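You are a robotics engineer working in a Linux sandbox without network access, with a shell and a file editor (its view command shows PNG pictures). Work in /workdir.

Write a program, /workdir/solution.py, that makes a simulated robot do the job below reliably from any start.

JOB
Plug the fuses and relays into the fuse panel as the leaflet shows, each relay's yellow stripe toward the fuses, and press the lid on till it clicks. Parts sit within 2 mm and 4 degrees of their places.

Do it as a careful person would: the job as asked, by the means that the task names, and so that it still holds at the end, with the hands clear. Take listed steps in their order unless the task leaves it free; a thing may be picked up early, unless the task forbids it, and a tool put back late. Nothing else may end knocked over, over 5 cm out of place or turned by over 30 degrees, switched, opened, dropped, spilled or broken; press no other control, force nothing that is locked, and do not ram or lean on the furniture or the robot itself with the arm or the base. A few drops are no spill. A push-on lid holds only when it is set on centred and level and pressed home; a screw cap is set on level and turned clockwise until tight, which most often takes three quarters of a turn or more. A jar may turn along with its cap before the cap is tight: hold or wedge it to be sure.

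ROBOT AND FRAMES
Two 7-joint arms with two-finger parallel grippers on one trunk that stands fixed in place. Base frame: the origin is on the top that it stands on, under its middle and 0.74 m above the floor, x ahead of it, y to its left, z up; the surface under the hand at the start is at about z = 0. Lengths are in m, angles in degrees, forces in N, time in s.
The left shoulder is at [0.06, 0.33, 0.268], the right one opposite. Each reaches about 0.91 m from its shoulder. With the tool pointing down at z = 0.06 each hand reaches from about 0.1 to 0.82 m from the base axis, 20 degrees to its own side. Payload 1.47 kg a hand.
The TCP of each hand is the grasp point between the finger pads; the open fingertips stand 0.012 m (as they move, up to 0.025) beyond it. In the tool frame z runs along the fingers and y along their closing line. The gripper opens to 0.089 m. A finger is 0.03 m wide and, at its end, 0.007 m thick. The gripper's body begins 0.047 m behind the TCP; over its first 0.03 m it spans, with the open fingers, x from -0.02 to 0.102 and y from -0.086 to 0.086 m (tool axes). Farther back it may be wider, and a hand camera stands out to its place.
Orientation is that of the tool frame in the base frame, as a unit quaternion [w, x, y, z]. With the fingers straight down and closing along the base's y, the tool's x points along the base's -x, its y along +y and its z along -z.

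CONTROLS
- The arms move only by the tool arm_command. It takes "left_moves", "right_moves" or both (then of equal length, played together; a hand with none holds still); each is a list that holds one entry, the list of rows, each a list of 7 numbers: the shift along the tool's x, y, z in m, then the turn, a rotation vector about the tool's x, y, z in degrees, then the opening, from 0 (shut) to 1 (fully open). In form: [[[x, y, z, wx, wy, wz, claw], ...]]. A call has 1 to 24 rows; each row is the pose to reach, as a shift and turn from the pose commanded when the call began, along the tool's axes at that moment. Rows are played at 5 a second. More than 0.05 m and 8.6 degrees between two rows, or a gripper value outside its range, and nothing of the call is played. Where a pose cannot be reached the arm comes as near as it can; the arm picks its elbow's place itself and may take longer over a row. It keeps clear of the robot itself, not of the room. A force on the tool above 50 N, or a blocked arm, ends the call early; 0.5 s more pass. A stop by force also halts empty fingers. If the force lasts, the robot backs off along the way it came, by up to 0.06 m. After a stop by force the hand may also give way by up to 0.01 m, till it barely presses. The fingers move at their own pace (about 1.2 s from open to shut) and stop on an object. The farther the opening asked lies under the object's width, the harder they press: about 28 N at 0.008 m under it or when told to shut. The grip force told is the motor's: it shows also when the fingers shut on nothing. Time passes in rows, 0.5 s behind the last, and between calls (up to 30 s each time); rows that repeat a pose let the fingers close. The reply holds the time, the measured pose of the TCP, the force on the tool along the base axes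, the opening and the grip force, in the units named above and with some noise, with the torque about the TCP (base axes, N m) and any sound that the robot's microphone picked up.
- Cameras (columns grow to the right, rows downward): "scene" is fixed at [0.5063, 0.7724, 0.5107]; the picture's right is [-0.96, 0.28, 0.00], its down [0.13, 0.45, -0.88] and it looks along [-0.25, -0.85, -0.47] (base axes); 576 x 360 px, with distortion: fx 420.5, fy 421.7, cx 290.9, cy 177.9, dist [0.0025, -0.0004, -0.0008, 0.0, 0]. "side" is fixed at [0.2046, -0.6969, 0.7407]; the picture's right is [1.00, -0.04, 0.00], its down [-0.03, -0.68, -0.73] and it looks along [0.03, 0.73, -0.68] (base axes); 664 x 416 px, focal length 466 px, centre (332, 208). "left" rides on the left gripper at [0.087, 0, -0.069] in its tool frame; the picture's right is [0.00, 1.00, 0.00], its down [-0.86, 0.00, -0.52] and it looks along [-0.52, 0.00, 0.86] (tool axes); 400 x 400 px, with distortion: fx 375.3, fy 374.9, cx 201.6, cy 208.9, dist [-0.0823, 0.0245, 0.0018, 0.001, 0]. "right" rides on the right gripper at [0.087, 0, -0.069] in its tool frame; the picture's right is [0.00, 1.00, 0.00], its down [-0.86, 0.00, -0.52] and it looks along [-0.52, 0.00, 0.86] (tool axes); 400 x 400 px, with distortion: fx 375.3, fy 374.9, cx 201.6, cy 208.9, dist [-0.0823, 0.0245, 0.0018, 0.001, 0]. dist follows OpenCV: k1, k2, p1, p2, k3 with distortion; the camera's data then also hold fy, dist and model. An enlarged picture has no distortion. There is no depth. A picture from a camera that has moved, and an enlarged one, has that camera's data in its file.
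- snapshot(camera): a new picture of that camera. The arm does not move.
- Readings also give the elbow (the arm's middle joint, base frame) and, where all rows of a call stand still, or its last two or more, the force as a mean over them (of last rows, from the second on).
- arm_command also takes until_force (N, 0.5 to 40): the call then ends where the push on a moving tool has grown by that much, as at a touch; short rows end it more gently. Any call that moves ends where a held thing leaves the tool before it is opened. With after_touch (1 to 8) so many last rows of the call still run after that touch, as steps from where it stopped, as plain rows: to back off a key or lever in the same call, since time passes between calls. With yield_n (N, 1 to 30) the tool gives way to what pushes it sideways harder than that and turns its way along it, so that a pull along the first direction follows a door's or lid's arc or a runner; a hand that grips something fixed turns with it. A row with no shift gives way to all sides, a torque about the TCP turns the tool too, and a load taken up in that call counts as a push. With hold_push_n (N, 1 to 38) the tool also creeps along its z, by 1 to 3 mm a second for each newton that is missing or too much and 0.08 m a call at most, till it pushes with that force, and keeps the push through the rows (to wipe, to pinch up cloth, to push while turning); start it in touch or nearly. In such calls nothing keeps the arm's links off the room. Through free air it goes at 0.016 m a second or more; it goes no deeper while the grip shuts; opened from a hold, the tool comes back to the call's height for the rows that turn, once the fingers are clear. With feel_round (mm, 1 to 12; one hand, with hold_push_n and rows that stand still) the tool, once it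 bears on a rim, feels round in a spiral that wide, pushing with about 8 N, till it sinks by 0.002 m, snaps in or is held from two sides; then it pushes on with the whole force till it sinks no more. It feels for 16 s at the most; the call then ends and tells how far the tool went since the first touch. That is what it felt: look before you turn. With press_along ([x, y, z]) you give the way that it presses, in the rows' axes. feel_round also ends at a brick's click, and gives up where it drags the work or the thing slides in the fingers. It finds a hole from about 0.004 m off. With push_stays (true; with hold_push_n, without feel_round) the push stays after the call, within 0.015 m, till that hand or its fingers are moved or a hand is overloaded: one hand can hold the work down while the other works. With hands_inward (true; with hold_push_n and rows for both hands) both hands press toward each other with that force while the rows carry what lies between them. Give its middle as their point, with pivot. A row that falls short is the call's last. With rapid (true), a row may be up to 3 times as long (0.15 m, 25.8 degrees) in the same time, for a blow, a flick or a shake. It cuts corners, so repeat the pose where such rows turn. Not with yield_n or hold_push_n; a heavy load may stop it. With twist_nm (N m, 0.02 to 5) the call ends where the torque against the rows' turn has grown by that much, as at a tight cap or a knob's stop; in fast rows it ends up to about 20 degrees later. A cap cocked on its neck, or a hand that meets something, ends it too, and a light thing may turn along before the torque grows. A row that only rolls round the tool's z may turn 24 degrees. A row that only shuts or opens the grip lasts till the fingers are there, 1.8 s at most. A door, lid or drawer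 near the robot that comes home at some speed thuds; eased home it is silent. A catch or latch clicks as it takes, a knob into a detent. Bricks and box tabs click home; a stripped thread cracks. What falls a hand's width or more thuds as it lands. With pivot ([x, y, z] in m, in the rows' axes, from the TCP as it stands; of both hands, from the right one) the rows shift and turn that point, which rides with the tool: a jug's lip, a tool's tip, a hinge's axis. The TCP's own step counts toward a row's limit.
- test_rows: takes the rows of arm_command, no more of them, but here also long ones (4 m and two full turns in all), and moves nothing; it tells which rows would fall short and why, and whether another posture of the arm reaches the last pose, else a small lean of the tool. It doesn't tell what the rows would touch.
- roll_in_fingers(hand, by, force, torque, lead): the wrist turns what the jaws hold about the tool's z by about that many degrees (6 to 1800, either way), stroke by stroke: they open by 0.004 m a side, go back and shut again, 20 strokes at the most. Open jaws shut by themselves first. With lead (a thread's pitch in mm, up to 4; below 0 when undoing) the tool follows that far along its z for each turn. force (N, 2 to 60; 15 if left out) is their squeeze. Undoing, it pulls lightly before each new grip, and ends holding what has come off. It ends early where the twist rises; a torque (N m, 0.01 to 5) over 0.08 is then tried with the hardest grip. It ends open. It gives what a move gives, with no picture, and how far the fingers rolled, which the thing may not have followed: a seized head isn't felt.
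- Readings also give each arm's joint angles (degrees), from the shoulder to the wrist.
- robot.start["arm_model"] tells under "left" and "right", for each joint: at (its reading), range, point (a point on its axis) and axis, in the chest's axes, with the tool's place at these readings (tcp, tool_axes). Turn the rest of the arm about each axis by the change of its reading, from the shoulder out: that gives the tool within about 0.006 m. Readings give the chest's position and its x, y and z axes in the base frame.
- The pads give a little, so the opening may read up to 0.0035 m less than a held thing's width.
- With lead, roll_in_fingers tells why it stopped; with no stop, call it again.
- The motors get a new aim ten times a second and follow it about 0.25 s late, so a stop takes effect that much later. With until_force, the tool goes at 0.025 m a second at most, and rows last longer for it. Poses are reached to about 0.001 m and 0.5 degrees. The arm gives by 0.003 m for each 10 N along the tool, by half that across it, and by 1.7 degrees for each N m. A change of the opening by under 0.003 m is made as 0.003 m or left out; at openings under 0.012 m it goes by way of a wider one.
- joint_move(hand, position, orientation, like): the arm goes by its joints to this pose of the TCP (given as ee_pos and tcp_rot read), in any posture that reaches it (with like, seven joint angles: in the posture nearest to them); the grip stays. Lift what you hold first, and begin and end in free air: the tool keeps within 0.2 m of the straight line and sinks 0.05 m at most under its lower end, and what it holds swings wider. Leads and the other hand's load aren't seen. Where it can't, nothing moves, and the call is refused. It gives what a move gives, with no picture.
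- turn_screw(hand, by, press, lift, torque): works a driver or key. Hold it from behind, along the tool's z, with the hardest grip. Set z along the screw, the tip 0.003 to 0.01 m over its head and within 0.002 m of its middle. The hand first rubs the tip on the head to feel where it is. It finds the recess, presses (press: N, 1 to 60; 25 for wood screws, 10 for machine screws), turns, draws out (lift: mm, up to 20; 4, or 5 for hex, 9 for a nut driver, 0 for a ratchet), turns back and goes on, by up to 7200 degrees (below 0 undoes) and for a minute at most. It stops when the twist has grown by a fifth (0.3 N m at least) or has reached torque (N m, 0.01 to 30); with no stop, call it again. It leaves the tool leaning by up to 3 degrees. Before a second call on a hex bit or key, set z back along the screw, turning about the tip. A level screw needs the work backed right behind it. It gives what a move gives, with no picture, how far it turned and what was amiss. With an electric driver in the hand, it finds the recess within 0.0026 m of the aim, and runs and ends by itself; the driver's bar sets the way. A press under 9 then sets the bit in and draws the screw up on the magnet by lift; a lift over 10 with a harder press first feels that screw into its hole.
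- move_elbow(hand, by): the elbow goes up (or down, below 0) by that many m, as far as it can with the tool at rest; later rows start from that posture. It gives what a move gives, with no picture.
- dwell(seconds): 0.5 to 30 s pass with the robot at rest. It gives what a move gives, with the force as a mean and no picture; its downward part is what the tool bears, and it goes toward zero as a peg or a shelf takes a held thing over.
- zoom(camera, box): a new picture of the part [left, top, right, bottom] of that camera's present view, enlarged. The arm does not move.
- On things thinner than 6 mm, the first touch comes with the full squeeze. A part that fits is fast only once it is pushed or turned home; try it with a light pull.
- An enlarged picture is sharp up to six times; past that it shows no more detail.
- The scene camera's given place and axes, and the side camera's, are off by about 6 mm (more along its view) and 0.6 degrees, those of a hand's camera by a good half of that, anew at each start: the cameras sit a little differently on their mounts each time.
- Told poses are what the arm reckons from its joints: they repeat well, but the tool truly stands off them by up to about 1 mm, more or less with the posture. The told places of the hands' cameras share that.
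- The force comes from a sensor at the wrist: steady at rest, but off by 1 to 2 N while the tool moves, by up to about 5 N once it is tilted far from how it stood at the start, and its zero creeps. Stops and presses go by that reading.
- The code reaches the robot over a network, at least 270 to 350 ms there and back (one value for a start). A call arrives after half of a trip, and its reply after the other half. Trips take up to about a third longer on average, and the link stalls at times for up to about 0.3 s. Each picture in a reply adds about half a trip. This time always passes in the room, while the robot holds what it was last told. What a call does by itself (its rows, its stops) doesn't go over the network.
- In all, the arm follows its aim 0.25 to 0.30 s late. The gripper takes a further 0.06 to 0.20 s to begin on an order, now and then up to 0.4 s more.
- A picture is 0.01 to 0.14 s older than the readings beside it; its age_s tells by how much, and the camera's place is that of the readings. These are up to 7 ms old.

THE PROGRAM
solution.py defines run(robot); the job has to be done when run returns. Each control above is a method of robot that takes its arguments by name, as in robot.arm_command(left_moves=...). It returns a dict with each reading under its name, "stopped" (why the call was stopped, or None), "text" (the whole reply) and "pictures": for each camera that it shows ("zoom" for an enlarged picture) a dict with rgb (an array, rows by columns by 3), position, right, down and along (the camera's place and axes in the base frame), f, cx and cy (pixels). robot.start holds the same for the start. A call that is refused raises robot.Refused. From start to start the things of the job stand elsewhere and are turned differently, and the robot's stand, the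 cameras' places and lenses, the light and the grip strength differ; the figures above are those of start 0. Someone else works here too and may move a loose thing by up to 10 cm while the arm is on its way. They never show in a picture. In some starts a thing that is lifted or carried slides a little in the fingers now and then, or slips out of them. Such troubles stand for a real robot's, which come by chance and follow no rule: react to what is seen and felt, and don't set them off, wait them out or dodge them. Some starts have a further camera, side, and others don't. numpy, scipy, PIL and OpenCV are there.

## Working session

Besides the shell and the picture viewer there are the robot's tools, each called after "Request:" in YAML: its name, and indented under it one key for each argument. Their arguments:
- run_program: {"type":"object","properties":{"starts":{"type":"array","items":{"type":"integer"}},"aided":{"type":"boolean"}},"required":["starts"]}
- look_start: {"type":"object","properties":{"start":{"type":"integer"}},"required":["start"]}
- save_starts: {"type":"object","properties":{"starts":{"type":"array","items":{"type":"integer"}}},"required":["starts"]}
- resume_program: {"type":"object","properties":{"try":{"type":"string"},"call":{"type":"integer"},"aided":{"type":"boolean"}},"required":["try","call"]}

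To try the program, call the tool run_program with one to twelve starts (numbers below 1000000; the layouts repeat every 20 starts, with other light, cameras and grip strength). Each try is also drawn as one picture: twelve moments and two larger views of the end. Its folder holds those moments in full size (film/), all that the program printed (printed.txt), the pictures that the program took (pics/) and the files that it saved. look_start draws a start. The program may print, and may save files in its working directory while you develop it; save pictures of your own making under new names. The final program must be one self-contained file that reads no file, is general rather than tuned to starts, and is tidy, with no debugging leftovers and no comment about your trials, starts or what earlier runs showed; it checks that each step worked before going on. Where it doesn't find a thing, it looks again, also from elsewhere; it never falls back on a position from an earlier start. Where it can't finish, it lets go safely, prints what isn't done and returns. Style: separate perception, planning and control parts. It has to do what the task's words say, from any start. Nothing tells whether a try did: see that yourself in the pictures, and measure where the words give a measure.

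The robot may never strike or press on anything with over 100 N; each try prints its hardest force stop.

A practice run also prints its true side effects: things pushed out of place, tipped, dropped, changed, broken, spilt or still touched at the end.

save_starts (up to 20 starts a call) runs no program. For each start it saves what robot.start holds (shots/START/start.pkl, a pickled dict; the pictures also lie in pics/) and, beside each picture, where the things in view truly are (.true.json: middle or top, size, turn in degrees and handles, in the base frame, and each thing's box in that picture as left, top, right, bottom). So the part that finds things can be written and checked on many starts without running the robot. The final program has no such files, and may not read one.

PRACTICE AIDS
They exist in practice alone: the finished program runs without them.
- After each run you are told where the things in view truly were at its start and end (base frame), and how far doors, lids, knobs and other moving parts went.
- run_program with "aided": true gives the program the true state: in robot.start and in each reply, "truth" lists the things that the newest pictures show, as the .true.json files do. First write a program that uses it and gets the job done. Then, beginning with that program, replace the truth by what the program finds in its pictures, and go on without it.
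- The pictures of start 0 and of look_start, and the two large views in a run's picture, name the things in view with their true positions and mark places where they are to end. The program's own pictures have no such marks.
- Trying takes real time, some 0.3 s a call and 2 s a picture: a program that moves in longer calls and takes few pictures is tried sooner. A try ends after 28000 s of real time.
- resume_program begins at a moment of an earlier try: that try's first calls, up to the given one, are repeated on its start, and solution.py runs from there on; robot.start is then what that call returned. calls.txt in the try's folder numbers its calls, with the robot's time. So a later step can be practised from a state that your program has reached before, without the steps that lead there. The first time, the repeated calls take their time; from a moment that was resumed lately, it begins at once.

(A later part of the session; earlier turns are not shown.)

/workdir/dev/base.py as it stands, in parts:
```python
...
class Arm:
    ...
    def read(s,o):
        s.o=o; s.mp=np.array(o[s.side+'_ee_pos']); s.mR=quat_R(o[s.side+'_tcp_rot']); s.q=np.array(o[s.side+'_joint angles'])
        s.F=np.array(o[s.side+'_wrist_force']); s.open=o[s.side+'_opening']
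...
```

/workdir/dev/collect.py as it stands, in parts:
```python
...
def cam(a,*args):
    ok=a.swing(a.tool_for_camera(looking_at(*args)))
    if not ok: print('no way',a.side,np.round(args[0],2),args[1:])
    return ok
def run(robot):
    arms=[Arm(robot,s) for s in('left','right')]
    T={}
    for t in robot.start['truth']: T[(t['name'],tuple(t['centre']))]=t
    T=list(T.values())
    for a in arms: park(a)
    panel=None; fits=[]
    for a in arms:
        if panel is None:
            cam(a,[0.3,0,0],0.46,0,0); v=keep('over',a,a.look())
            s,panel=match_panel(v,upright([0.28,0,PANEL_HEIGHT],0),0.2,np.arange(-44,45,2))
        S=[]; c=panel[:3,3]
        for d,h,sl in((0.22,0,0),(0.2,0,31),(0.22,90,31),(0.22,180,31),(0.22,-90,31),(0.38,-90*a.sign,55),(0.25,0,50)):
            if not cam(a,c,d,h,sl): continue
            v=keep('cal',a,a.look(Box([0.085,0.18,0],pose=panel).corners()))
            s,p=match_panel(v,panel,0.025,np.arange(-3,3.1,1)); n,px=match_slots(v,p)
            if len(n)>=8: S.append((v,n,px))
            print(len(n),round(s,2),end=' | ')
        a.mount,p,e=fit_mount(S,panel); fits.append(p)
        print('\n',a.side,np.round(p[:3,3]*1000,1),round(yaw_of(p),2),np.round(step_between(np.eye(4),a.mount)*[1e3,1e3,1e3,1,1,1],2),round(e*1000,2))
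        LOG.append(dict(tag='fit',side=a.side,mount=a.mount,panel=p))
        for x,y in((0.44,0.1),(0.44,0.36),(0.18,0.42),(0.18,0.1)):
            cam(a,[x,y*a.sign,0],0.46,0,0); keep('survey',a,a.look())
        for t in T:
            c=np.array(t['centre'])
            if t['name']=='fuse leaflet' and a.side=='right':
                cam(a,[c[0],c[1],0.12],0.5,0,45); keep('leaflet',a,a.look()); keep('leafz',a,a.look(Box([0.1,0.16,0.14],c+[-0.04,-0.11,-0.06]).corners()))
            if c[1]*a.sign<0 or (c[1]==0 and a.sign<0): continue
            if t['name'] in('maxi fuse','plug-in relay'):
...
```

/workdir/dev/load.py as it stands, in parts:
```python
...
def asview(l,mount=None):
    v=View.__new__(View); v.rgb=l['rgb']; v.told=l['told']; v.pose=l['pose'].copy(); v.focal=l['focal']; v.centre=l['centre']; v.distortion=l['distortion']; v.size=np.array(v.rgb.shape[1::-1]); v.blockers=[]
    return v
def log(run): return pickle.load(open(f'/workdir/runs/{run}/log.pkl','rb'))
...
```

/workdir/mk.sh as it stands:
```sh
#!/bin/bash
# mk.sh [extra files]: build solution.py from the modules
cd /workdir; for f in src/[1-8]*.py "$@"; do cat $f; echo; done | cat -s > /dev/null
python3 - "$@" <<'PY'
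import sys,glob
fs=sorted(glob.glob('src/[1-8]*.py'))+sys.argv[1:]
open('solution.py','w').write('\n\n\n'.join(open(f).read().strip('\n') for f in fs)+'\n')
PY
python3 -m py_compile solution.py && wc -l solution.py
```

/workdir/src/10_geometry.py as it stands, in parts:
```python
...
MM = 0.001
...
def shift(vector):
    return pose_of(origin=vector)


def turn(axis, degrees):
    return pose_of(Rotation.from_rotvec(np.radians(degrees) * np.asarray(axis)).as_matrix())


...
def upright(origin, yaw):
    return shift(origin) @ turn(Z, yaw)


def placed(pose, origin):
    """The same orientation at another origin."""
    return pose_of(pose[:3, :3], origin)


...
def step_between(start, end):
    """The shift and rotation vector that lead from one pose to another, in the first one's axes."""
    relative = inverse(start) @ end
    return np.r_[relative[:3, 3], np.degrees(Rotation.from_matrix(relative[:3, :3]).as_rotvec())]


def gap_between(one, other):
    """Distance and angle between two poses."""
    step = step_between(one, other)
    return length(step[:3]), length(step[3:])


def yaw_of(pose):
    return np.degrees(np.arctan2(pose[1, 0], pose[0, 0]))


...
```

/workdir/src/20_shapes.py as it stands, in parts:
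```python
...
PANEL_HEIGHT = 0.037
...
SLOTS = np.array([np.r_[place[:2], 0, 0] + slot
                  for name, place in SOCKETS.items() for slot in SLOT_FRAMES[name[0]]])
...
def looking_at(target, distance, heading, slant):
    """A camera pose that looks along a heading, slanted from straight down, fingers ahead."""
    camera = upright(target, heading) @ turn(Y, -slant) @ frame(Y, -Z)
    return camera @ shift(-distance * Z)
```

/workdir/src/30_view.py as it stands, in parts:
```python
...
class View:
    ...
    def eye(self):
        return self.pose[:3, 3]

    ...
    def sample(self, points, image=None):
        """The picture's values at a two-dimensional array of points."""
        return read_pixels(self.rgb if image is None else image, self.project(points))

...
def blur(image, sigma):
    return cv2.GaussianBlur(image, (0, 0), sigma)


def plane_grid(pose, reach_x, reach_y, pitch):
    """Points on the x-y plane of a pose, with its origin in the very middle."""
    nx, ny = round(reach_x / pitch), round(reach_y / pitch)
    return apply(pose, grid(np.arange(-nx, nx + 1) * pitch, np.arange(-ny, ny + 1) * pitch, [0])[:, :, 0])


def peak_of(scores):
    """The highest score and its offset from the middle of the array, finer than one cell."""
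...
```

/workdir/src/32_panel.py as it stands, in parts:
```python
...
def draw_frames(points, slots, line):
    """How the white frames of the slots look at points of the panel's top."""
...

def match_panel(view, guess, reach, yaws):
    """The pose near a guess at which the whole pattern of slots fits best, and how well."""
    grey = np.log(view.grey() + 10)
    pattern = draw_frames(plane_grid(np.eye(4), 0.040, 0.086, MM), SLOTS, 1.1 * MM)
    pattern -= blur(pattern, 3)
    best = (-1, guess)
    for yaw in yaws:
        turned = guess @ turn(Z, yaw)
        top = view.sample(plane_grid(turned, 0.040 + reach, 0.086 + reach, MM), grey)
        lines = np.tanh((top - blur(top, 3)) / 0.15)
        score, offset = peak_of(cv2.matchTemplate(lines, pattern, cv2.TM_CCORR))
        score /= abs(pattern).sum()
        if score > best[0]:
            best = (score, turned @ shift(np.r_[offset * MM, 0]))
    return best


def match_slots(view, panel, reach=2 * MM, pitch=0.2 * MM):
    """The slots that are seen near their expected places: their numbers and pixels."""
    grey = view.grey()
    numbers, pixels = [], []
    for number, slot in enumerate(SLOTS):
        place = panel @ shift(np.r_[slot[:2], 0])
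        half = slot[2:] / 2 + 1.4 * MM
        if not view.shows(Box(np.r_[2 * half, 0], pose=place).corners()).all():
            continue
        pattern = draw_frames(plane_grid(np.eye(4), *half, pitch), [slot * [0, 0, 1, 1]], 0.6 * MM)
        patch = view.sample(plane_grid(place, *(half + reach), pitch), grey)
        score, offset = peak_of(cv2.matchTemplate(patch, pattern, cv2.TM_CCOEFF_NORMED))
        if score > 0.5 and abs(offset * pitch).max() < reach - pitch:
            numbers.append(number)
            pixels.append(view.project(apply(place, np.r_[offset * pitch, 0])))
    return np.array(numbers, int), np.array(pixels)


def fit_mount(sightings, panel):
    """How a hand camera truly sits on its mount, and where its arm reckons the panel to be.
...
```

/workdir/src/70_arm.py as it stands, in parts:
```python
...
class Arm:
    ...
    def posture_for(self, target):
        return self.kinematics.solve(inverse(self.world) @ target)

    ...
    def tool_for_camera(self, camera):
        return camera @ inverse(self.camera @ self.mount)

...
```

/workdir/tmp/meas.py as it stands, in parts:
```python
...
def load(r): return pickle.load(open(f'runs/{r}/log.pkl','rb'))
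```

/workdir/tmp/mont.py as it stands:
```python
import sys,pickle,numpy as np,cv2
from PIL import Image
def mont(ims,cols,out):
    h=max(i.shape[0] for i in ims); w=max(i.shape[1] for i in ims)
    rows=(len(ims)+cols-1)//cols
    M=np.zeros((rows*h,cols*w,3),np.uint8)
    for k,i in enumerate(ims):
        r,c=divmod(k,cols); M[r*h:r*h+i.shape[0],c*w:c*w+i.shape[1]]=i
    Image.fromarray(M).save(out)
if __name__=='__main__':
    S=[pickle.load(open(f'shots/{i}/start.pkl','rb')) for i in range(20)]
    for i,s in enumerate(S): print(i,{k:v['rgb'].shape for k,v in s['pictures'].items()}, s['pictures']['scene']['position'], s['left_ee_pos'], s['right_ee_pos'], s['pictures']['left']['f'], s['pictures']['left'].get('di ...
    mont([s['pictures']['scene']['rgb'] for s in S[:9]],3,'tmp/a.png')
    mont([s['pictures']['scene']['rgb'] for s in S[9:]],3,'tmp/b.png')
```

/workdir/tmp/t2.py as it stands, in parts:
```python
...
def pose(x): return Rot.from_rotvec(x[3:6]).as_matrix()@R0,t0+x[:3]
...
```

View /workdir/tmp/a.png

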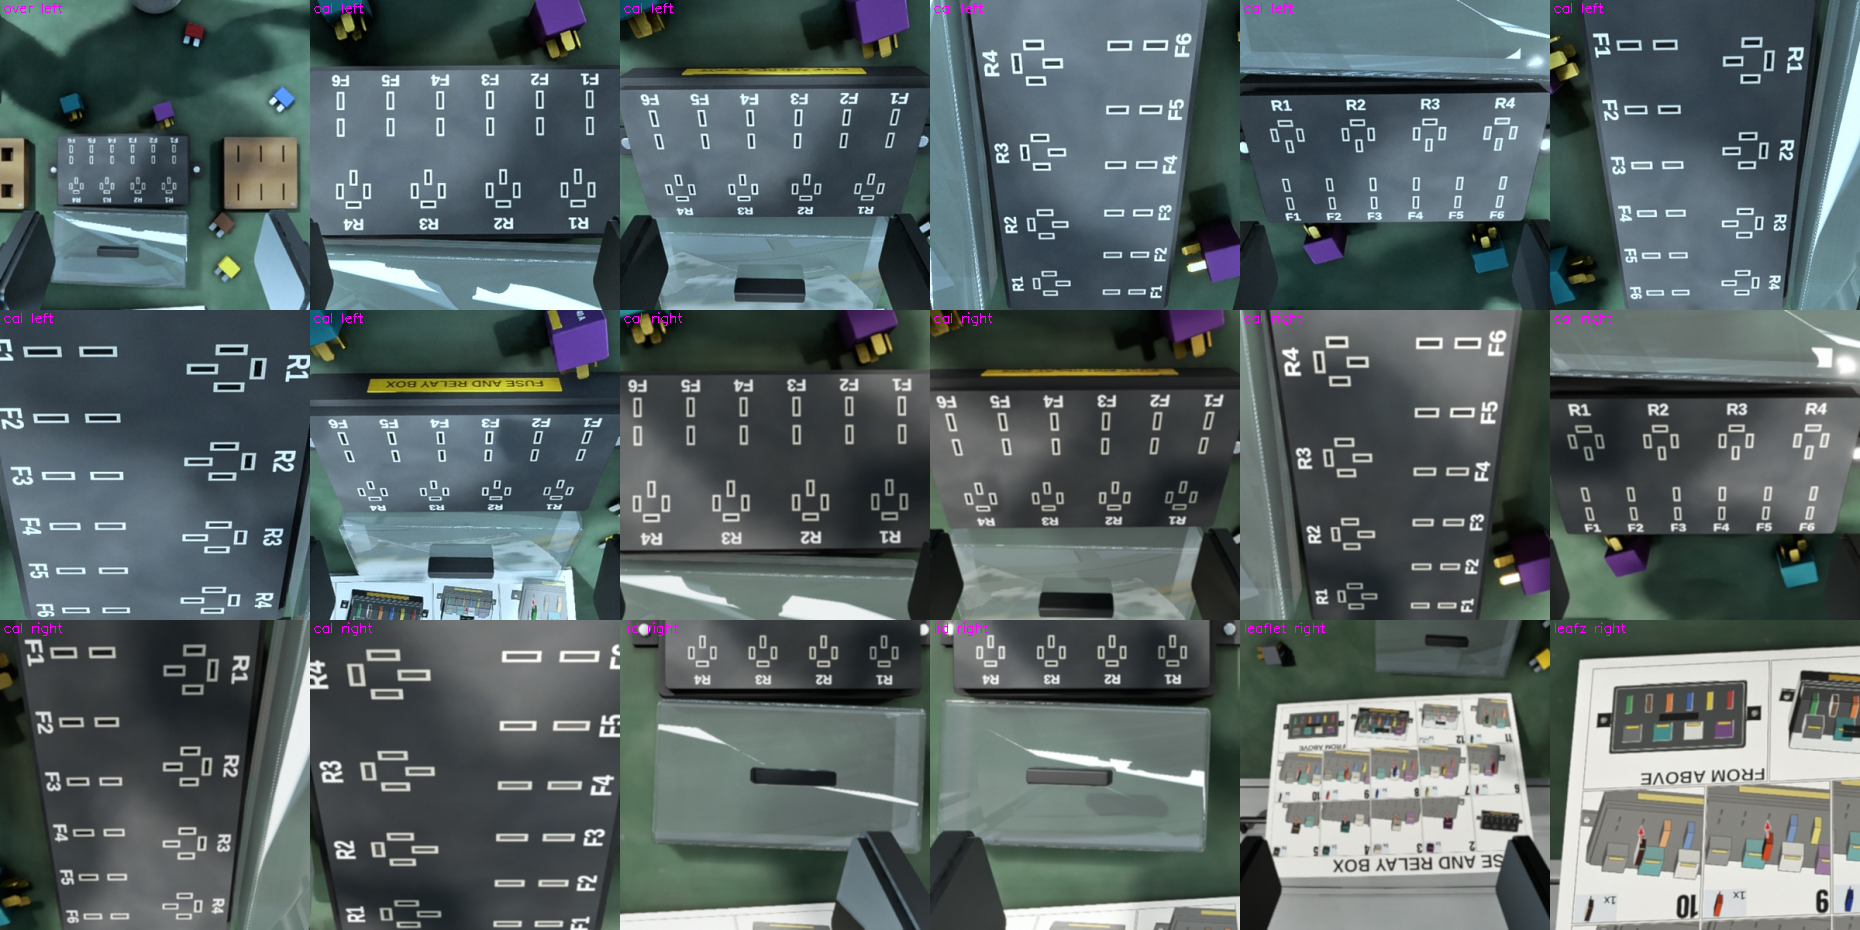

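```bash
cd /workdir; python3 - <<'EOF'
s=open('src/32_panel.py').read()
a=s.index('def match_panel'); b=s.index('def match_slots')
s=s[:a]+'''def match_panel(view, guesses, reach):
    """The pose near one of the guesses at which the pattern of slots fits best, and how well."""
    grey = np.log(view.grey() + 10)
    pattern = draw_frames(plane_grid(np.eye(4), 0.040, 0.086, MM), SLOTS, 1.1 * MM)
    pattern -= blur(pattern, 3)
    best = (-1, None)
    for guess in guesses:
        top = view.sample(plane_grid(guess, 0.040 + reach, 0.086 + reach, MM), grey)
        lines = np.tanh((top - blur(top, 3)) / 0.15)
        score, offset = peak_of(cv2.matchTemplate(lines, pattern, cv2.TM_CCORR))
        score /= abs(pattern).sum()
        if score > best[0]:
            best = (score, guess @ shift(np.r_[offset * MM, 0]))
    return best


def find_panel(view):
    """The panel's rough pose from a picture taken high above it, or None."""
    below = np.r_[view.eye[:2], PANEL_HEIGHT]
    score, panel = match_panel(view, [upright(below, yaw) for yaw in range(-44, 45, 2)], 0.2)
    return panel if score > 0.2 else None


'''+s[b:]
s+='''
def calibrate(views, panel):
    """A camera's mount and the panel's pose from several close views of it, or None."""
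    sightings = []
    for view in views:
        guesses = [shift(depth * MM * view.pose[:3, 2]) @ panel @ turn(Z, yaw)
                   for depth in range(-24, 25, 4) for yaw in range(-3, 4)]
        sightings.append((view, *match_slots(view, match_panel(view, guesses, 0.025)[1])))
    for _ in range(2):
        sightings = [sighting for sighting in sightings if len(sighting[1]) >= len(SLOTS) / 2]
        if len(sightings) < 4:
            return None
        mount, panel, misfit = fit_mount(sightings, panel)
        for view in views:
            view.pose = view.told @ mount
        sightings = [(view, *match_slots(view, panel)) for view in views]
    return (mount, panel) if misfit < 0.5 * MM else None
'''
open('src/32_panel.py','w').write(s)
s=open('dev/collect.py').read()
s=s.replace("s,panel=match_panel(v,upright([0.28,0,PANEL_HEIGHT],0),0.2,np.arange(-44,45,2))","panel=find_panel(v)")
s=s.replace("""            s,p=match_panel(v,panel,0.025,np.arange(-3,3.1,1)); n,px=match_slots(v,p)
            if len(n)>=8: S.append((v,n,px))
            print(len(n),round(s,2),end=' | ')
        a.mount,p,e=fit_mount(S,panel); fits.append(p)
        print('\\n',a.side,""","""            S.append(v)
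        a.mount,p=calibrate(S,panel); e=0
        print(a.side,""").replace(",round(e*1000,2))",")")
s=s.replace("print('no way',a.side,np.round(args[0],2),args[1:])","T=a.tool_for_camera(looking_at(*args)); print('no way',a.side,np.round(args[0],2),args[1:],a.posture_for(T),a.joints,gap_between(a.tcp,T),a.stopped,WHY[-1:])")
s=s.replace("LOG=[]","LOG=[]; WHY=[]")
s=s.replace("    arms=[Arm","""    jm=robot.joint_move
    def spy(**k):
        try: o=jm(**k); WHY.append([l[:200] for l in o['text'].splitlines() if not l.startswith(('time','left','right','chest'))]); return o
        except robot.Refused as e: WHY.append(str(e)); raise
    robot.joint_move=spy
    arms=[Arm""")
open('dev/collect.py','w').write(s)
EOF
python3 - <<'EOF'
exec(open('/workdir/dev/load.py').read())
for r in('010_start20','010_start23'):
  L=log(r); p=find_panel(asview(L[0]))
  for side in('left','right'):
    t=time.time(); m,q=calibrate([asview(l) for l in L if l['tag']=='cal' and l['side']==side],p)
    print(step_between(np.eye(4),m)*[1e3,1e3,1e3,1,1,1],q[:3,3]*1e3,yaw_of(q),time.time()-t)
EOF
./mk.sh dev/collect.py
```

```text
[  1.651   1.255 -12.381   0.275  -0.237   0.563] [311.229  42.178  37.333] -0.22467210636488058 2.056588888168335
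[ 2.055  0.328  0.746  0.234  0.348 -0.599] [307.643  41.68   36.493] 0.8912980474726911 1.7264926433563232
[-0.559 -1.364 -2.239  0.411 -0.142  0.3  ] [ 311.23  -150.308   37.156] -0.025464335048151862 2.324784278869629
[-4.528 -1.605 -0.628  0.262  0.426 -0.14 ] [ 310.051 -150.851   36.475] 0.06837729332839201 2.2623894214630127
586 solution.py
```

```bash
cd /workdir; python3 - <<'EOF'
s=open('src/32_panel.py').read()
s=s.replace('''    below = np.r_[view.eye[:2], PANEL_HEIGHT]
    score, panel = match_panel(view, [upright(below, yaw) for yaw in range(-44, 45, 2)], 0.2)
    return panel if score > 0.2 else None''','''    guesses = [upright(np.r_[view.eye[:2], PANEL_HEIGHT + depth * MM], yaw)
               for depth in range(-21, 22, 7) for yaw in range(-24, 25, 2)]
    score, panel = match_panel(view, guesses, 0.17)
    return placed(panel, np.r_[panel[:2, 3], PANEL_HEIGHT]) if score > 0.3 else None''')
s=s.replace("len(sighting[1]) >= len(SLOTS) / 2","len(sighting[1]) > 0.6 * len(SLOTS)")
open('src/32_panel.py','w').write(s)
EOF
python3 - <<'EOF'
exec(open('/workdir/dev/load.py').read())
for r in('010_start20','010_start23'):
  L=log(r); t=time.time(); p=find_panel(asview(L[0])); print(p[:3,3],time.time()-t)
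  for side in('left','right'):
    t=time.time(); m,q=calibrate([asview(l) for l in L if l['tag']=='cal' and l['side']==side],p)
    print(step_between(np.eye(4),m)*[1e3,1e3,1e3,1,1,1],q[:3,3]*1e3,yaw_of(q),time.time()-t)
EOF
./mk.sh dev/collect.py
```

```text
[ 0.313 -0.052  0.037] 2.826509475708008
[  1.733   1.241 -12.151   0.284  -0.252   0.549] [310.853 -50.869  37.301] -0.21535569538873228 2.358288526535034
[ 3.82   1.055  0.632  0.398 -0.118  0.331] [309.103 -51.296  36.8  ] -0.14373564634321226 1.9452378749847412
[ 0.316 -0.148  0.037] 2.7100448608398438
[-0.559 -1.364 -2.239  0.411 -0.142  0.3  ] [ 311.23  -150.308   37.156] -0.025463581129586826 2.0304977893829346
[-4.528 -1.605 -0.628  0.262  0.426 -0.14 ] [ 310.051 -150.851   36.475] 0.06837892961885869 1.9778575897216797
587 solution.py
```

Request:
run_program:
  starts: [21,22,24,25,28,29,32,34,35,39]
  aided: true

```text
start 21: the program ran to its end; ended at 333 s after 135 calls; force stops 0; side effects: none; picture: runs/011_start21/film.png
truly, at the start (base frame, m): maxi fuse middle [0.262, 0.075, 0.01], turned 86.0 degrees; maxi fuse middle [0.331, 0.072, 0.004], turned -101.0 degrees; maxi fuse middle [0.106, -0.112, 0.004], turned -44.0 degrees; maxi fuse middle [0.349, 0.293, 0.004], turned 14.0 degrees; maxi fuse middle [0.439, 0.146, 0.004], turned -75.0 degrees; maxi fuse middle [0.376, 0.187, 0.004], turned -127.0 degrees; plug-in relay middle [0.123, -0.171, 0.014], turned -80.0 degrees; plug-in relay middle [0.4, -0.392, 0.014], turned -138.0 degrees; plug-in relay middle [0.34, -0.279, 0.014], turned 117.0 degrees; plug-in relay middle [0.409, -0.282, 0.014], turned 4.0 degrees; fuse panel lid middle [0.413, -0.075, 0.031], turned -94.0 degrees; fuse leaflet middle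 [0.6, -0.074, 0.133], turned -89.0 degrees
truly, at the end (base frame, m): maxi fuse middle [0.262, 0.075, 0.01], turned 86.0 degrees; maxi fuse middle [0.331, 0.072, 0.004], turned -101.0 degrees; maxi fuse middle [0.106, -0.112, 0.004], turned -44.0 degrees; maxi fuse middle [0.349, 0.293, 0.004], turned 14.0 degrees; maxi fuse middle [0.439, 0.146, 0.004], turned -75.0 degrees; maxi fuse middle [0.376, 0.187, 0.004], turned -127.0 degrees; plug-in relay middle [0.123, -0.171, 0.014], turned -80.0 degrees; plug-in relay middle [0.4, -0.392, 0.014], turned -138.0 degrees; plug-in relay middle [0.34, -0.279, 0.014], turned 117.0 degrees; plug-in relay middle [0.409, -0.282, 0.014], turned 4.0 degrees; fuse panel lid middle [0.413, -0.075, 0.031], turned -94.0 degrees; trailer hub middle [0.24, 0.585, 0.03], turned -90.0 degrees
left [260.9 -49.7  37.1] -0.2 [ 3.3   2.15  4.27  0.01 -0.14  0.55]
no way right [ 0.26 -0.05  0.04] (0.25, 0, 50) None [ -1.9 -60.   -3.2 163.3  21.4  79.   82.2] (np.float64(0.23122204653745984), np.float64(89.99690284249635)) None [[]]
right [259.6 -51.3  36.5] 0.04 [-0.64 -0.78 -7.74  0.06  0.32  0.1 ]

start 22: the program ran to its end; ended at 290 s after 122 calls; force stops 0; side effects: none; picture: runs/011_start22/film.png
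truly, at the start (base frame, m): maxi fuse middle [0.426, -0.204, 0.004], turned 117.0 degrees; maxi fuse middle [0.169, -0.081, 0.004], turned -120.0 degrees; maxi fuse middle [0.222, -0.183, 0.004], turned 13.0 degrees; maxi fuse middle [0.422, 0.199, 0.004], turned 65.0 degrees; maxi fuse middle [0.094, -0.007, 0.004], turned 58.0 degrees; maxi fuse middle [0.477, -0.145, 0.004], turned 123.0 degrees; plug-in relay middle [0.423, -0.443, 0.014], turned 10.0 degrees; plug-in relay middle [0.461, -0.29, 0.014], turned 65.0 degrees; plug-in relay middle [0.232, -0.076, 0.014], turned 158.0 degrees; plug-in relay middle [0.156, -0.288, 0.014], turned -18.0 degrees; fuse panel lid middle [0.436, 0.004, 0.031], turned 85.0 degrees; fuse leaflet middle [0.648, -0.081, 0.133], turned -88.0 degrees
truly, at the end (base frame, m): maxi fuse middle [0.426, -0.204, 0.004], turned 117.0 degrees; maxi fuse middle [0.169, -0.081, 0.004], turned -120.0 degrees; maxi fuse middle [0.222, -0.183, 0.004], turned 13.0 degrees; maxi fuse middle [0.422, 0.199, 0.004], turned 65.0 degrees; maxi fuse middle [0.094, -0.007, 0.004], turned 58.0 degrees; maxi fuse middle [0.477, -0.145, 0.004], turned 123.0 degrees; plug-in relay middle [0.423, -0.443, 0.014], turned 10.0 degrees; plug-in relay middle [0.461, -0.29, 0.014], turned 65.0 degrees; plug-in relay middle [0.232, -0.076, 0.014], turned 158.0 degrees; plug-in relay middle [0.156, -0.288, 0.014], turned -18.0 degrees; fuse panel lid middle [0.436, 0.004, 0.031], turned 85.0 degrees
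left [310.1 -99.8  37.2] -0.01 [-0.09  0.88 -2.98 -0.21 -0.   -0.41]
no way left [ 0.41 -0.1   0.  ] (0.42, 0, 0) None [ 15.8 -14.4   3.7 136.8   1.3  57.7  83.7] (np.float64(0.3178980556478682), np.float64(117.32308840642229)) None [[]]
no way right [ 0.31 -0.1   0.04] (0.25, 0, 50) None [-11.  -43.9  -3.6 155.3  21.6  75.4  70. ] (np.float64(0.23295231507727931), np.float64(89.82094713296493)) None [[]]
right [ 310.9 -100.1   36.5] 0.04 [-1.09 -0.02  5.38  0.05 -0.05 -0.11]

start 24: the program ran to its end; ended at 270 s after 111 calls; force stops 0; side effects: none; picture: runs/011_start24/film.png
truly, at the start (base frame, m): maxi fuse middle [0.159, 0.059, 0.004], turned 3.0 degrees; maxi fuse middle [0.165, -0.089, 0.004], turned -64.0 degrees; maxi fuse middle [0.459, 0.196, 0.004], turned -31.0 degrees; maxi fuse middle [0.135, 0.128, 0.004], turned 111.0 degrees; maxi fuse middle [0.452, 0.129, 0.004], turned 64.0 degrees; maxi fuse middle [0.215, 0.111, 0.004], turned -97.0 degrees; plug-in relay middle [0.282, 0.075, 0.015], turned 173.0 degrees; plug-in relay middle [0.231, -0.374, 0.014], turned 94.0 degrees; plug-in relay middle [0.155, -0.254, 0.014], turned 172.0 degrees; plug-in relay middle [0.497, -0.247, 0.014], turned 45.0 degrees; fuse panel lid middle [0.43, -0.077, 0.031], turned -87.0 degrees; fuse leaflet middle [0.646, -0.047, 0.133], turned -91.0 degrees; trailer hub middle [0.29, 0.585, 0.03], turned -90.0 degrees
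truly, at the end (base frame, m): maxi fuse middle [0.159, 0.059, 0.004], turned 3.0 degrees; maxi fuse middle [0.165, -0.089, 0.004], turned -64.0 degrees; maxi fuse middle [0.459, 0.196, 0.004], turned -31.0 degrees; maxi fuse middle [0.135, 0.128, 0.004], turned 111.0 degrees; maxi fuse middle [0.452, 0.129, 0.004], turned 64.0 degrees; maxi fuse middle [0.215, 0.111, 0.004], turned -97.0 degrees; plug-in relay middle [0.282, 0.075, 0.015], turned 173.0 degrees; plug-in relay middle [0.231, -0.374, 0.014], turned 94.0 degrees; plug-in relay middle [0.155, -0.254, 0.014], turned 172.0 degrees; plug-in relay middle [0.497, -0.247, 0.014], turned 45.0 degrees; fuse panel lid middle [0.43, -0.077, 0.031], turned -87.0 degrees; trailer hub middle [0.29, 0.585, 0.03], turned -90.0 degrees
left [310.7 -50.6  37.6] 0.14 [  1.95  -1.34 -10.08   0.09   0.08  -0.31]
no way right [ 0.31 -0.05  0.04] (0.25, 0, 50) None [  1.2 -45.   -4.2 156.7  22.6  70.6  79.9] (np.float64(0.231753674694165), np.float64(90.25106487900187)) None [['head pan, tilt: [-17.1, 63.7]']]
right [310.3 -51.4  35.9] 0.16 [ 0.74 -2.86  3.96 -0.29  0.14 -0.28]

start 25: the program ran to its end; ended at 284 s after 123 calls; force stops 0; side effects: none; picture: runs/011_start25/film.png
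truly, at the start (base frame, m): maxi fuse middle [0.348, 0.01, 0.004], turned -72.0 degrees; maxi fuse middle [0.278, 0.123, 0.008], turned -1.0 degrees; maxi fuse middle [0.464, 0.06, 0.004], turned -168.0 degrees; maxi fuse middle [0.256, 0.37, 0.004], turned -36.0 degrees; maxi fuse middle [0.454, -0.026, 0.004], turned 4.0 degrees; maxi fuse middle [0.29, -0.122, 0.006], turned 0.0 degrees; plug-in relay middle [0.37, -0.05, 0.014], turned 54.0 degrees; plug-in relay middle [0.164, 0.065, 0.014], turned -82.0 degrees; plug-in relay middle [0.379, -0.249, 0.014], turned -74.0 degrees; plug-in relay middle [0.162, -0.078, 0.014], turned 170.0 degrees; fuse panel lid middle [0.417, 0.222, 0.031], turned -87.0 degrees; fuse leaflet middle [0.599, 0.024, 0.133], turned -89.0 degrees
truly, at the end (base frame, m): maxi fuse middle [0.348, 0.01, 0.004], turned -72.0 degrees; maxi fuse middle [0.278, 0.123, 0.008], turned -1.0 degrees; maxi fuse middle [0.464, 0.06, 0.004], turned -168.0 degrees; maxi fuse middle [0.256, 0.37, 0.004], turned -36.0 degrees; maxi fuse middle [0.454, -0.026, 0.004], turned 4.0 degrees; maxi fuse middle [0.29, -0.122, 0.006], turned 0.0 degrees; plug-in relay middle [0.37, -0.05, 0.014], turned 54.0 degrees; plug-in relay middle [0.164, 0.065, 0.014], turned -82.0 degrees; plug-in relay middle [0.379, -0.249, 0.014], turned -74.0 degrees; plug-in relay middle [0.162, -0.078, 0.014], turned 170.0 degrees; fuse panel lid middle [0.417, 0.222, 0.031], turned -87.0 degrees; trailer hub middle [0.24, 0.635, 0.03], turned -90.0 degrees
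left [259.7   0.8  37. ] -0.05 [ 1.47 -0.73  1.79  0.33  0.04  0.2 ]
no way left [ 0.45 -0.04  0.  ] (0.42, 0, 0) None [ 41.5 -32.9   2.  151.4   1.2  61.   41.8] (np.float64(0.29287846047602223), np.float64(179.01834129618152)) None [[]]
no way left [0.39 0.32 0.  ] (0.42, 0, 0) None [  22.8   13.5   -0.5   85.4   12.2  109.6 -156.5] (np.float64(0.19955853116229294), np.float64(0.2403365939041649)) None [[]]
no way right [ 0.26 -0.    0.04] (0.25, 0, 50) None [ 11.2 -58.4  -1.3 163.8  23.5  71.4  93.8] (np.float64(0.23256166518676158), np.float64(89.8050405770513)) None [[]]
right [261.3   0.5  37.2] -0.12 [-2.25  2.92 -0.89  0.25 -0.39  0.1 ]
no way right [0.45 0.07 0.  ] (0.42, 0, 0) None [  18.9   25.8    1.3   68.2   10.9  114.8 -158. ] (np.float64(0.20086162170852823), np.float64(0.12018968369583438)) None [[]]
no way right [ 0.38 -0.35  0.  ] (0.42, 0, 0) None [ 37.9  -8.1   4.2 130.5   0.6  57.5 -12.2] (np.float64(0.3214461678381873), np.float64(128.39404366595826)) None [[]]

start 28: the program ran to its end; ended at 273 s after 122 calls; force stops 0; side effects: none; picture: runs/011_start28/film.png
truly, at the start (base frame, m): maxi fuse middle [0.178, 0.237, 0.004], turned 166.0 degrees; maxi fuse middle [0.144, -0.022, 0.004], turned 75.0 degrees; maxi fuse middle [0.491, 0.134, 0.004], turned -103.0 degrees; maxi fuse middle [0.252, 0.075, 0.004], turned 123.0 degrees; maxi fuse middle [0.227, -0.011, 0.004], turned 123.0 degrees; maxi fuse middle [0.428, 0.205, 0.004], turned -110.0 degrees; plug-in relay middle [0.437, -0.201, 0.014], turned 108.0 degrees; plug-in relay middle [0.359, -0.17, 0.014], turned -176.0 degrees; plug-in relay middle [0.215, -0.202, 0.014], turned 147.0 degrees; plug-in relay middle [0.533, -0.215, 0.014], turned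 -147.0 degrees; fuse panel lid middle [0.455, -0.05, 0.031], turned -90.0 degrees; fuse leaflet middle [0.636, 0.041, 0.133], turned -94.0 degrees
truly, at the end (base frame, m): maxi fuse middle [0.178, 0.237, 0.004], turned 166.0 degrees; maxi fuse middle [0.144, -0.022, 0.004], turned 75.0 degrees; maxi fuse middle [0.491, 0.134, 0.004], turned -103.0 degrees; maxi fuse middle [0.252, 0.075, 0.004], turned 123.0 degrees; maxi fuse middle [0.227, -0.011, 0.004], turned 123.0 degrees; maxi fuse middle [0.428, 0.205, 0.004], turned -110.0 degrees; plug-in relay middle [0.437, -0.201, 0.014], turned 108.0 degrees; plug-in relay middle [0.359, -0.17, 0.014], turned -176.0 degrees; plug-in relay middle [0.215, -0.202, 0.014], turned 147.0 degrees; plug-in relay middle [0.533, -0.215, 0.014], turned -147.0 degrees; fuse panel lid middle [0.455, -0.05, 0.031], turned -90.0 degrees; trailer hub middle [0.29, 0.585, 0.03], turned -90.0 degrees
left [311.2 -49.7  37.1] 0.25 [ 0.51  0.46 -3.62  0.09  0.43 -0.17]
no way right [ 0.31 -0.05  0.04] (0.25, 0, 50) None [  1.2 -45.3  -4.2 156.9  22.5  70.5  80.4] (np.float64(0.2307467750675031), np.float64(90.03515795196714)) None [[]]
right [309.9 -50.9  36.7] 0.2 [ 1.22  0.56  1.49 -0.17  0.07 -0.11]
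near unreachable [ 0.227 -0.011  0.004] 123.0
no way right [ 0.36 -0.27  0.  ] (0.42, 0, 0) None [ 20.4 -11.9  -1.4 134.4  -0.4  57.4 -88.7] (np.float64(0.14109865086977905), np.float64(77.60199276506152)) None [[]]
no way right [0.43 0.05 0.  ] (0.42, 0, 0) None [  16.3   19.     2.6   77.8    9.4  112.8 -159.6] (np.float64(0.1997133644849532), np.float64(0.24855963467291725)) None [[]]

start 29: the program ran to its end; ended at 273 s after 117 calls; force stops 0; side effects: none; picture: runs/011_start29/film.png
truly, at the start (base frame, m): maxi fuse middle [0.225, 0.088, 0.004], turned 66.0 degrees; maxi fuse middle [0.494, 0.189, 0.004], turned 36.0 degrees; maxi fuse middle [0.299, 0.279, 0.004], turned -99.0 degrees; maxi fuse middle [0.48, 0.124, 0.004], turned -54.0 degrees; maxi fuse middle [0.13, 0.086, 0.004], turned -72.0 degrees; maxi fuse middle [0.19, 0.162, 0.004], turned -154.0 degrees; plug-in relay middle [0.117, -0.223, 0.014], turned 172.0 degrees; plug-in relay middle [0.296, -0.182, 0.018], turned -152.0 degrees; plug-in relay middle [0.16, -0.031, 0.014], turned -121.0 degrees; plug-in relay middle [0.202, -0.248, 0.014], turned 36.0 degrees; fuse panel lid middle [0.444, -0.032, 0.031], turned -79.0 degrees; fuse leaflet middle [0.641, -0.085, 0.133], turned -87.0 degrees
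truly, at the end (base frame, m): maxi fuse middle [0.225, 0.088, 0.004], turned 66.0 degrees; maxi fuse middle [0.494, 0.189, 0.004], turned 36.0 degrees; maxi fuse middle [0.299, 0.279, 0.004], turned -99.0 degrees; maxi fuse middle [0.48, 0.124, 0.004], turned -54.0 degrees; maxi fuse middle [0.13, 0.086, 0.004], turned -72.0 degrees; maxi fuse middle [0.19, 0.162, 0.004], turned -154.0 degrees; plug-in relay middle [0.117, -0.223, 0.014], turned 172.0 degrees; plug-in relay middle [0.296, -0.182, 0.018], turned -152.0 degrees; plug-in relay middle [0.16, -0.031, 0.014], turned -121.0 degrees; plug-in relay middle [0.202, -0.248, 0.014], turned 36.0 degrees; fuse panel lid middle [0.444, -0.032, 0.031], turned -79.0 degrees; trailer hub middle [0.29, 0.585, 0.03], turned -90.0 degrees
left [311.  -50.2  37.4] -0.07 [-1.48  2.39 -4.39 -0.38  0.1  -0.17]
no way right [ 0.31 -0.05  0.04] (0.22, -90, 31) [-43.4024917  -75.58190557  72.26778458 132.86472951  67.59233758
  92.66928513 -89.12125446] [ 40.1  -9.7   5.6 140.1   1.   49.5  44.9] (np.float64(0.03859351931212907), np.float64(90.07752141989924)) None ['it found no way there; nothing moved']
no way right [ 0.31 -0.05  0.04] (0.25, 0, 50) None [  0.8 -47.2  -3.4 158.   22.7  71.3  80.9] (np.float64(0.23256232464934656), np.float64(89.87635512609366)) None [[]]
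right [310.4 -51.1  37. ] 0.15 [ 1.51  1.46  0.39 -0.48 -0.14 -0.11]
no way right [0.41 0.07 0.  ] (0.42, 0, 0) None [  19.    17.8    1.6   79.8   11.   112.  -158. ] (np.float64(0.20004006883160833), np.float64(0.23749057543595428)) None [[]]

start 32: the program ran to its end; ended at 317 s after 127 calls; force stops 0; side effects: none; picture: runs/011_start32/film.png
truly, at the start (base frame, m): maxi fuse middle [0.433, 0.248, 0.004], turned 126.0 degrees; maxi fuse middle [0.232, 0.241, 0.004], turned 131.0 degrees; maxi fuse middle [0.324, -0.18, 0.008], turned -27.0 degrees; maxi fuse middle [0.413, 0.094, 0.004], turned -74.0 degrees; maxi fuse middle [0.395, 0.167, 0.004], turned 130.0 degrees; maxi fuse middle [0.202, -0.086, 0.004], turned 97.0 degrees; plug-in relay middle [0.422, -0.291, 0.014], turned -89.0 degrees; plug-in relay middle [0.453, -0.193, 0.014], turned -71.0 degrees; plug-in relay middle [0.139, -0.033, 0.014], turned 173.0 degrees; plug-in relay middle [0.2, -0.401, 0.014], turned -144.0 degrees; fuse panel lid middle [0.436, -0.045, 0.031], turned -91.0 degrees; fuse leaflet middle [0.635, -0.068, 0.133], turned -90.0 degrees
truly, at the end (base frame, m): maxi fuse middle [0.433, 0.248, 0.004], turned 126.0 degrees; maxi fuse middle [0.232, 0.241, 0.004], turned 131.0 degrees; maxi fuse middle [0.324, -0.18, 0.008], turned -27.0 degrees; maxi fuse middle [0.413, 0.094, 0.004], turned -74.0 degrees; maxi fuse middle [0.395, 0.167, 0.004], turned 130.0 degrees; maxi fuse middle [0.202, -0.086, 0.004], turned 97.0 degrees; plug-in relay middle [0.422, -0.291, 0.014], turned -89.0 degrees; plug-in relay middle [0.453, -0.193, 0.014], turned -71.0 degrees; plug-in relay middle [0.139, -0.033, 0.014], turned 173.0 degrees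; plug-in relay middle [0.2, -0.401, 0.014], turned -144.0 degrees; fuse panel lid middle [0.436, -0.045, 0.031], turned -91.0 degrees; trailer hub middle [0.29, 0.585, 0.03], turned -90.0 degrees
left [310.3 -49.6  37.2] -0.03 [-1.63  1.63  6.48 -0.09  0.24 -0.02]
no way right [ 0.31 -0.05  0.04] (0.25, 0, 50) None [  1.  -45.8  -3.8 157.3  22.6  70.7  80.6] (np.float64(0.23237571441630853), np.float64(89.96213621182935)) None [[]]
right [311.5 -50.   36.7] 0.02 [-2.98 -4.05  5.56  0.06 -0.14 -0.06]

start 34: the program ran to its end; ended at 296 s after 124 calls; force stops 0; side effects: none; picture: runs/011_start34/film.png
truly, at the start (base frame, m): maxi fuse middle [0.271, 0.202, 0.004], turned -68.0 degrees; maxi fuse middle [0.479, 0.112, 0.004], turned 75.0 degrees; maxi fuse middle [0.323, 0.193, 0.004], turned 82.0 degrees; maxi fuse middle [0.098, -0.007, 0.004], turned 146.0 degrees; maxi fuse middle [0.163, 0.142, 0.004], turned 2.0 degrees; maxi fuse middle [0.493, 0.016, 0.004], turned -123.0 degrees; plug-in relay middle [0.15, -0.239, 0.014], turned 73.0 degrees; plug-in relay middle [0.209, -0.313, 0.014], turned 45.0 degrees; plug-in relay middle [0.233, -0.213, 0.014], turned 115.0 degrees; plug-in relay middle [0.342, -0.525, 0.014], turned 7.0 degrees; fuse panel lid middle [0.44, -0.138, 0.031], turned -90.0 degrees; fuse leaflet middle [0.639, -0.133, 0.133], turned -89.0 degrees
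truly, at the end (base frame, m): maxi fuse middle [0.271, 0.202, 0.004], turned -68.0 degrees; maxi fuse middle [0.479, 0.112, 0.004], turned 75.0 degrees; maxi fuse middle [0.323, 0.193, 0.004], turned 82.0 degrees; maxi fuse middle [0.098, -0.007, 0.004], turned 146.0 degrees; maxi fuse middle [0.163, 0.142, 0.004], turned 2.0 degrees; maxi fuse middle [0.493, 0.016, 0.004], turned -123.0 degrees; plug-in relay middle [0.15, -0.239, 0.014], turned 73.0 degrees; plug-in relay middle [0.209, -0.313, 0.014], turned 45.0 degrees; plug-in relay middle [0.233, -0.213, 0.014], turned 115.0 degrees; plug-in relay middle [0.342, -0.525, 0.014], turned 7.0 degrees; fuse panel lid middle [0.44, -0.138, 0.031], turned -90.0 degrees; trailer hub middle [0.29, 0.485, 0.03], turned -90.0 degrees
left [ 310.6 -149.2   37. ] 0.07 [-2.46 -1.71 -6.75 -0.14 -0.01 -0.24]
no way left [ 0.45 -0.08  0.  ] (0.42, 0, 0) None [ 58.4 -56.    2.4 163.4   2.1  72.4  61.2] (np.float64(0.4112117054584415), np.float64(177.8770135555701)) None [[]]
right [ 311.2 -150.7   37.1] 0.1 [-2.04  2.52  6.94 -0.48  0.3  -0.34]

start 35: the program ran to its end; ended at 278 s after 119 calls; force stops 0; side effects: none; picture: runs/011_start35/film.png
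truly, at the start (base frame, m): maxi fuse middle [0.133, 0.108, 0.004], turned 137.0 degrees; maxi fuse middle [0.39, 0.151, 0.004], turned 54.0 degrees; maxi fuse middle [0.092, 0.0, 0.004], turned -81.0 degrees; maxi fuse middle [0.003, 0.125, 0.004], turned -87.0 degrees; maxi fuse middle [0.22, 0.34, 0.004], turned 158.0 degrees; maxi fuse middle [0.419, 0.323, 0.004], turned 74.0 degrees; plug-in relay middle [0.39, -0.238, 0.014], turned 177.0 degrees; plug-in relay middle [0.322, -0.161, 0.014], turned -147.0 degrees; plug-in relay middle [0.078, -0.12, 0.014], turned 98.0 degrees; plug-in relay middle [0.205, -0.14, 0.014], turned -91.0 degrees; fuse panel lid middle [0.338, 0.002, 0.031], turned -100.0 degrees; fuse leaflet middle [0.543, -0.063, 0.133], turned -88.0 degrees
truly, at the end (base frame, m): maxi fuse middle [0.133, 0.108, 0.004], turned 137.0 degrees; maxi fuse middle [0.39, 0.151, 0.004], turned 54.0 degrees; maxi fuse middle [0.092, 0.0, 0.004], turned -81.0 degrees; maxi fuse middle [0.003, 0.125, 0.004], turned -87.0 degrees; maxi fuse middle [0.22, 0.34, 0.004], turned 158.0 degrees; maxi fuse middle [0.419, 0.323, 0.004], turned 74.0 degrees; plug-in relay middle [0.39, -0.238, 0.014], turned 177.0 degrees; plug-in relay middle [0.322, -0.161, 0.014], turned -147.0 degrees; plug-in relay middle [0.078, -0.12, 0.014], turned 98.0 degrees; plug-in relay middle [0.205, -0.14, 0.014], turned -91.0 degrees; fuse panel lid middle [0.338, 0.002, 0.031], turned -100.0 degrees; trailer hub middle [0.19, 0.635, 0.03], turned -90.0 degrees
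no way left [0.21 0.   0.04] (0.38, -90, 55) [-15.58869826 -78.3736785   14.75433204 166.98239853  37.98773406
  95.89270429  79.019329  ] [ 59.8 -21.2   3.7 150.6   1.7  50.5 151.9] (np.float64(0.19063389685447032), np.float64(23.91417428303817)) None ['it found no way there; nothing moved']
no way left [0.21 0.   0.04] (0.25, 0, 50) [ 86.8654534  -22.06358211   3.01627543 151.92720695 -22.82735272
  52.24642719 -76.01133603] [ 59.8 -21.2   3.7 150.6   1.7  50.5 151.9] (np.float64(0.09150217658465586), np.float64(91.5885313392184)) None ['it found no way there; nothing moved']
left [2.10e+02 2.00e-01 3.72e+01] -0.21 [-2.17  0.06 -4.56 -0.03 -0.42 -0.01]
no way right [0.21 0.   0.04] (0.38, 90, 55) [-20.63521374 -80.782549    19.56753092 166.32138433  42.70073838
  99.80937459  76.724344  ] [ 62.5  -9.2   4.9 139.7   1.1  49.5 -23.2] (np.float64(0.24129331565713547), np.float64(179.87500887349665)) None ['it found no way there; nothing moved']
no way right [0.21 0.   0.04] (0.25, 0, 50) None [ 62.5  -9.2   4.9 139.7   1.1  49.5 -23.2] (np.float64(0.09156948725445091), np.float64(91.68233963422911)) None ['it found no way there; nothing moved']
right [209.9  -0.7  36.8] -0.24 [-0.51 -0.14 -0.76 -0.42 -0.04  0.15]
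no way right [ 0.39 -0.34  0.  ] (0.42, 0, 0) None [  39.1  -19.7   -0.9  116.8   19.2  107.6 -140. ] (np.float64(0.32019807015965024), np.float64(0.29306135581293075)) None [[]]

start 39: the program ran to its end; ended at 298 s after 124 calls; force stops 0; side effects: none; picture: runs/011_start39/film.png
truly, at the start (base frame, m): maxi fuse middle [0.496, 0.252, 0.004], turned -118.0 degrees; maxi fuse middle [0.087, 0.103, 0.004], turned -136.0 degrees; maxi fuse middle [0.468, 0.183, 0.004], turned 85.0 degrees; maxi fuse middle [0.227, 0.036, 0.004], turned -171.0 degrees; maxi fuse middle [0.189, 0.122, 0.004], turned 104.0 degrees; maxi fuse middle [0.233, -0.029, 0.004], turned -83.0 degrees; plug-in relay middle [0.212, -0.237, 0.014], turned -156.0 degrees; plug-in relay middle [0.321, -0.29, 0.014], turned 109.0 degrees; plug-in relay middle [0.323, -0.085, 0.014], turned -82.0 degrees; plug-in relay middle [0.433, -0.112, 0.014], turned 176.0 degrees; fuse panel lid middle [0.433, 0.025, 0.031], turned -95.0 degrees; fuse leaflet middle [0.635, 0.121, 0.133], turned -91.0 degrees
truly, at the end (base frame, m): maxi fuse middle [0.496, 0.252, 0.004], turned -118.0 degrees; maxi fuse middle [0.087, 0.103, 0.004], turned -136.0 degrees; maxi fuse middle [0.468, 0.183, 0.004], turned 85.0 degrees; maxi fuse middle [0.227, 0.036, 0.004], turned -171.0 degrees; maxi fuse middle [0.189, 0.122, 0.004], turned 104.0 degrees; maxi fuse middle [0.233, -0.029, 0.004], turned -83.0 degrees; plug-in relay middle [0.212, -0.237, 0.014], turned -156.0 degrees; plug-in relay middle [0.321, -0.29, 0.014], turned 109.0 degrees; plug-in relay middle [0.323, -0.085, 0.014], turned -82.0 degrees; plug-in relay middle [0.433, -0.112, 0.014], turned 176.0 degrees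; fuse panel lid middle [0.433, 0.025, 0.031], turned -95.0 degrees
left [310.5  50.3  36.8] 0.09 [ 0.23 -0.13  3.08  0.13  0.41 -0.34]
no way right [0.31 0.05 0.04] (0.22, 180, 31) [-57.59501898 -89.23158445  70.4318676  116.91439346  80.14831527
 106.92538609   3.9348802 ] [ 40.8  -1.8  13.5 131.7   0.5  50.1 144.2] (np.float64(0.037855655998402), np.float64(90.14222075188235)) None ['it found no way there; nothing moved']
no way right [0.31 0.05 0.04] (0.25, 0, 50) [ -26.90418654 -106.77258519   66.65246574  134.24878547   79.32441525
  100.46798806 -160.87878254] [ 23.7 -42.   -3.1 157.   23.9  58.1 100. ] (np.float64(0.23180950968753633), np.float64(89.88943592018178)) None ['it found no way there; nothing moved']
right [310.8  49.   36.8] 0.07 [-1.06  3.46  1.35  0.12 -0.15  0.3 ]
near unreachable [ 0.233 -0.029  0.004] -83.0
```

```bash
cd /workdir; ls -l --time-style=full-iso runs/011*/solution.py runs/011*/log.pkl | cut -c40-
```

```text
01-01 01:54:10.152862280 +0000 runs/011_start21/log.pkl
01-01 01:50:07.501926832 +0000 runs/011_start21/solution.py
01-01 01:53:41.968861091 +0000 runs/011_start22/log.pkl
01-01 01:50:08.534608960 +0000 runs/011_start22/solution.py
01-01 01:53:14.328859925 +0000 runs/011_start24/log.pkl
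01-01 01:49:52.330831340 +0000 runs/011_start24/solution.py
01-01 01:53:44.648861204 +0000 runs/011_start25/log.pkl
01-01 01:50:23.110512136 +0000 runs/011_start25/solution.py
01-01 01:53:17.372860054 +0000 runs/011_start28/log.pkl
01-01 01:49:51.610786805 +0000 runs/011_start28/solution.py
01-01 01:53:33.096860717 +0000 runs/011_start29/log.pkl
01-01 01:50:07.892089011 +0000 runs/011_start29/solution.py
01-01 01:54:08.612862215 +0000 runs/011_start32/log.pkl
01-01 01:50:24.251023761 +0000 runs/011_start32/solution.py
01-01 01:53:45.068861222 +0000 runs/011_start34/log.pkl
01-01 01:50:08.122171215 +0000 runs/011_start34/solution.py
01-01 01:53:21.296860219 +0000 runs/011_start35/log.pkl
01-01 01:49:52.196362574 +0000 runs/011_start35/solution.py
01-01 01:53:29.196860553 +0000 runs/011_start39/log.pkl
01-01 01:49:50.919965771 +0000 runs/011_start39/solution.py
```

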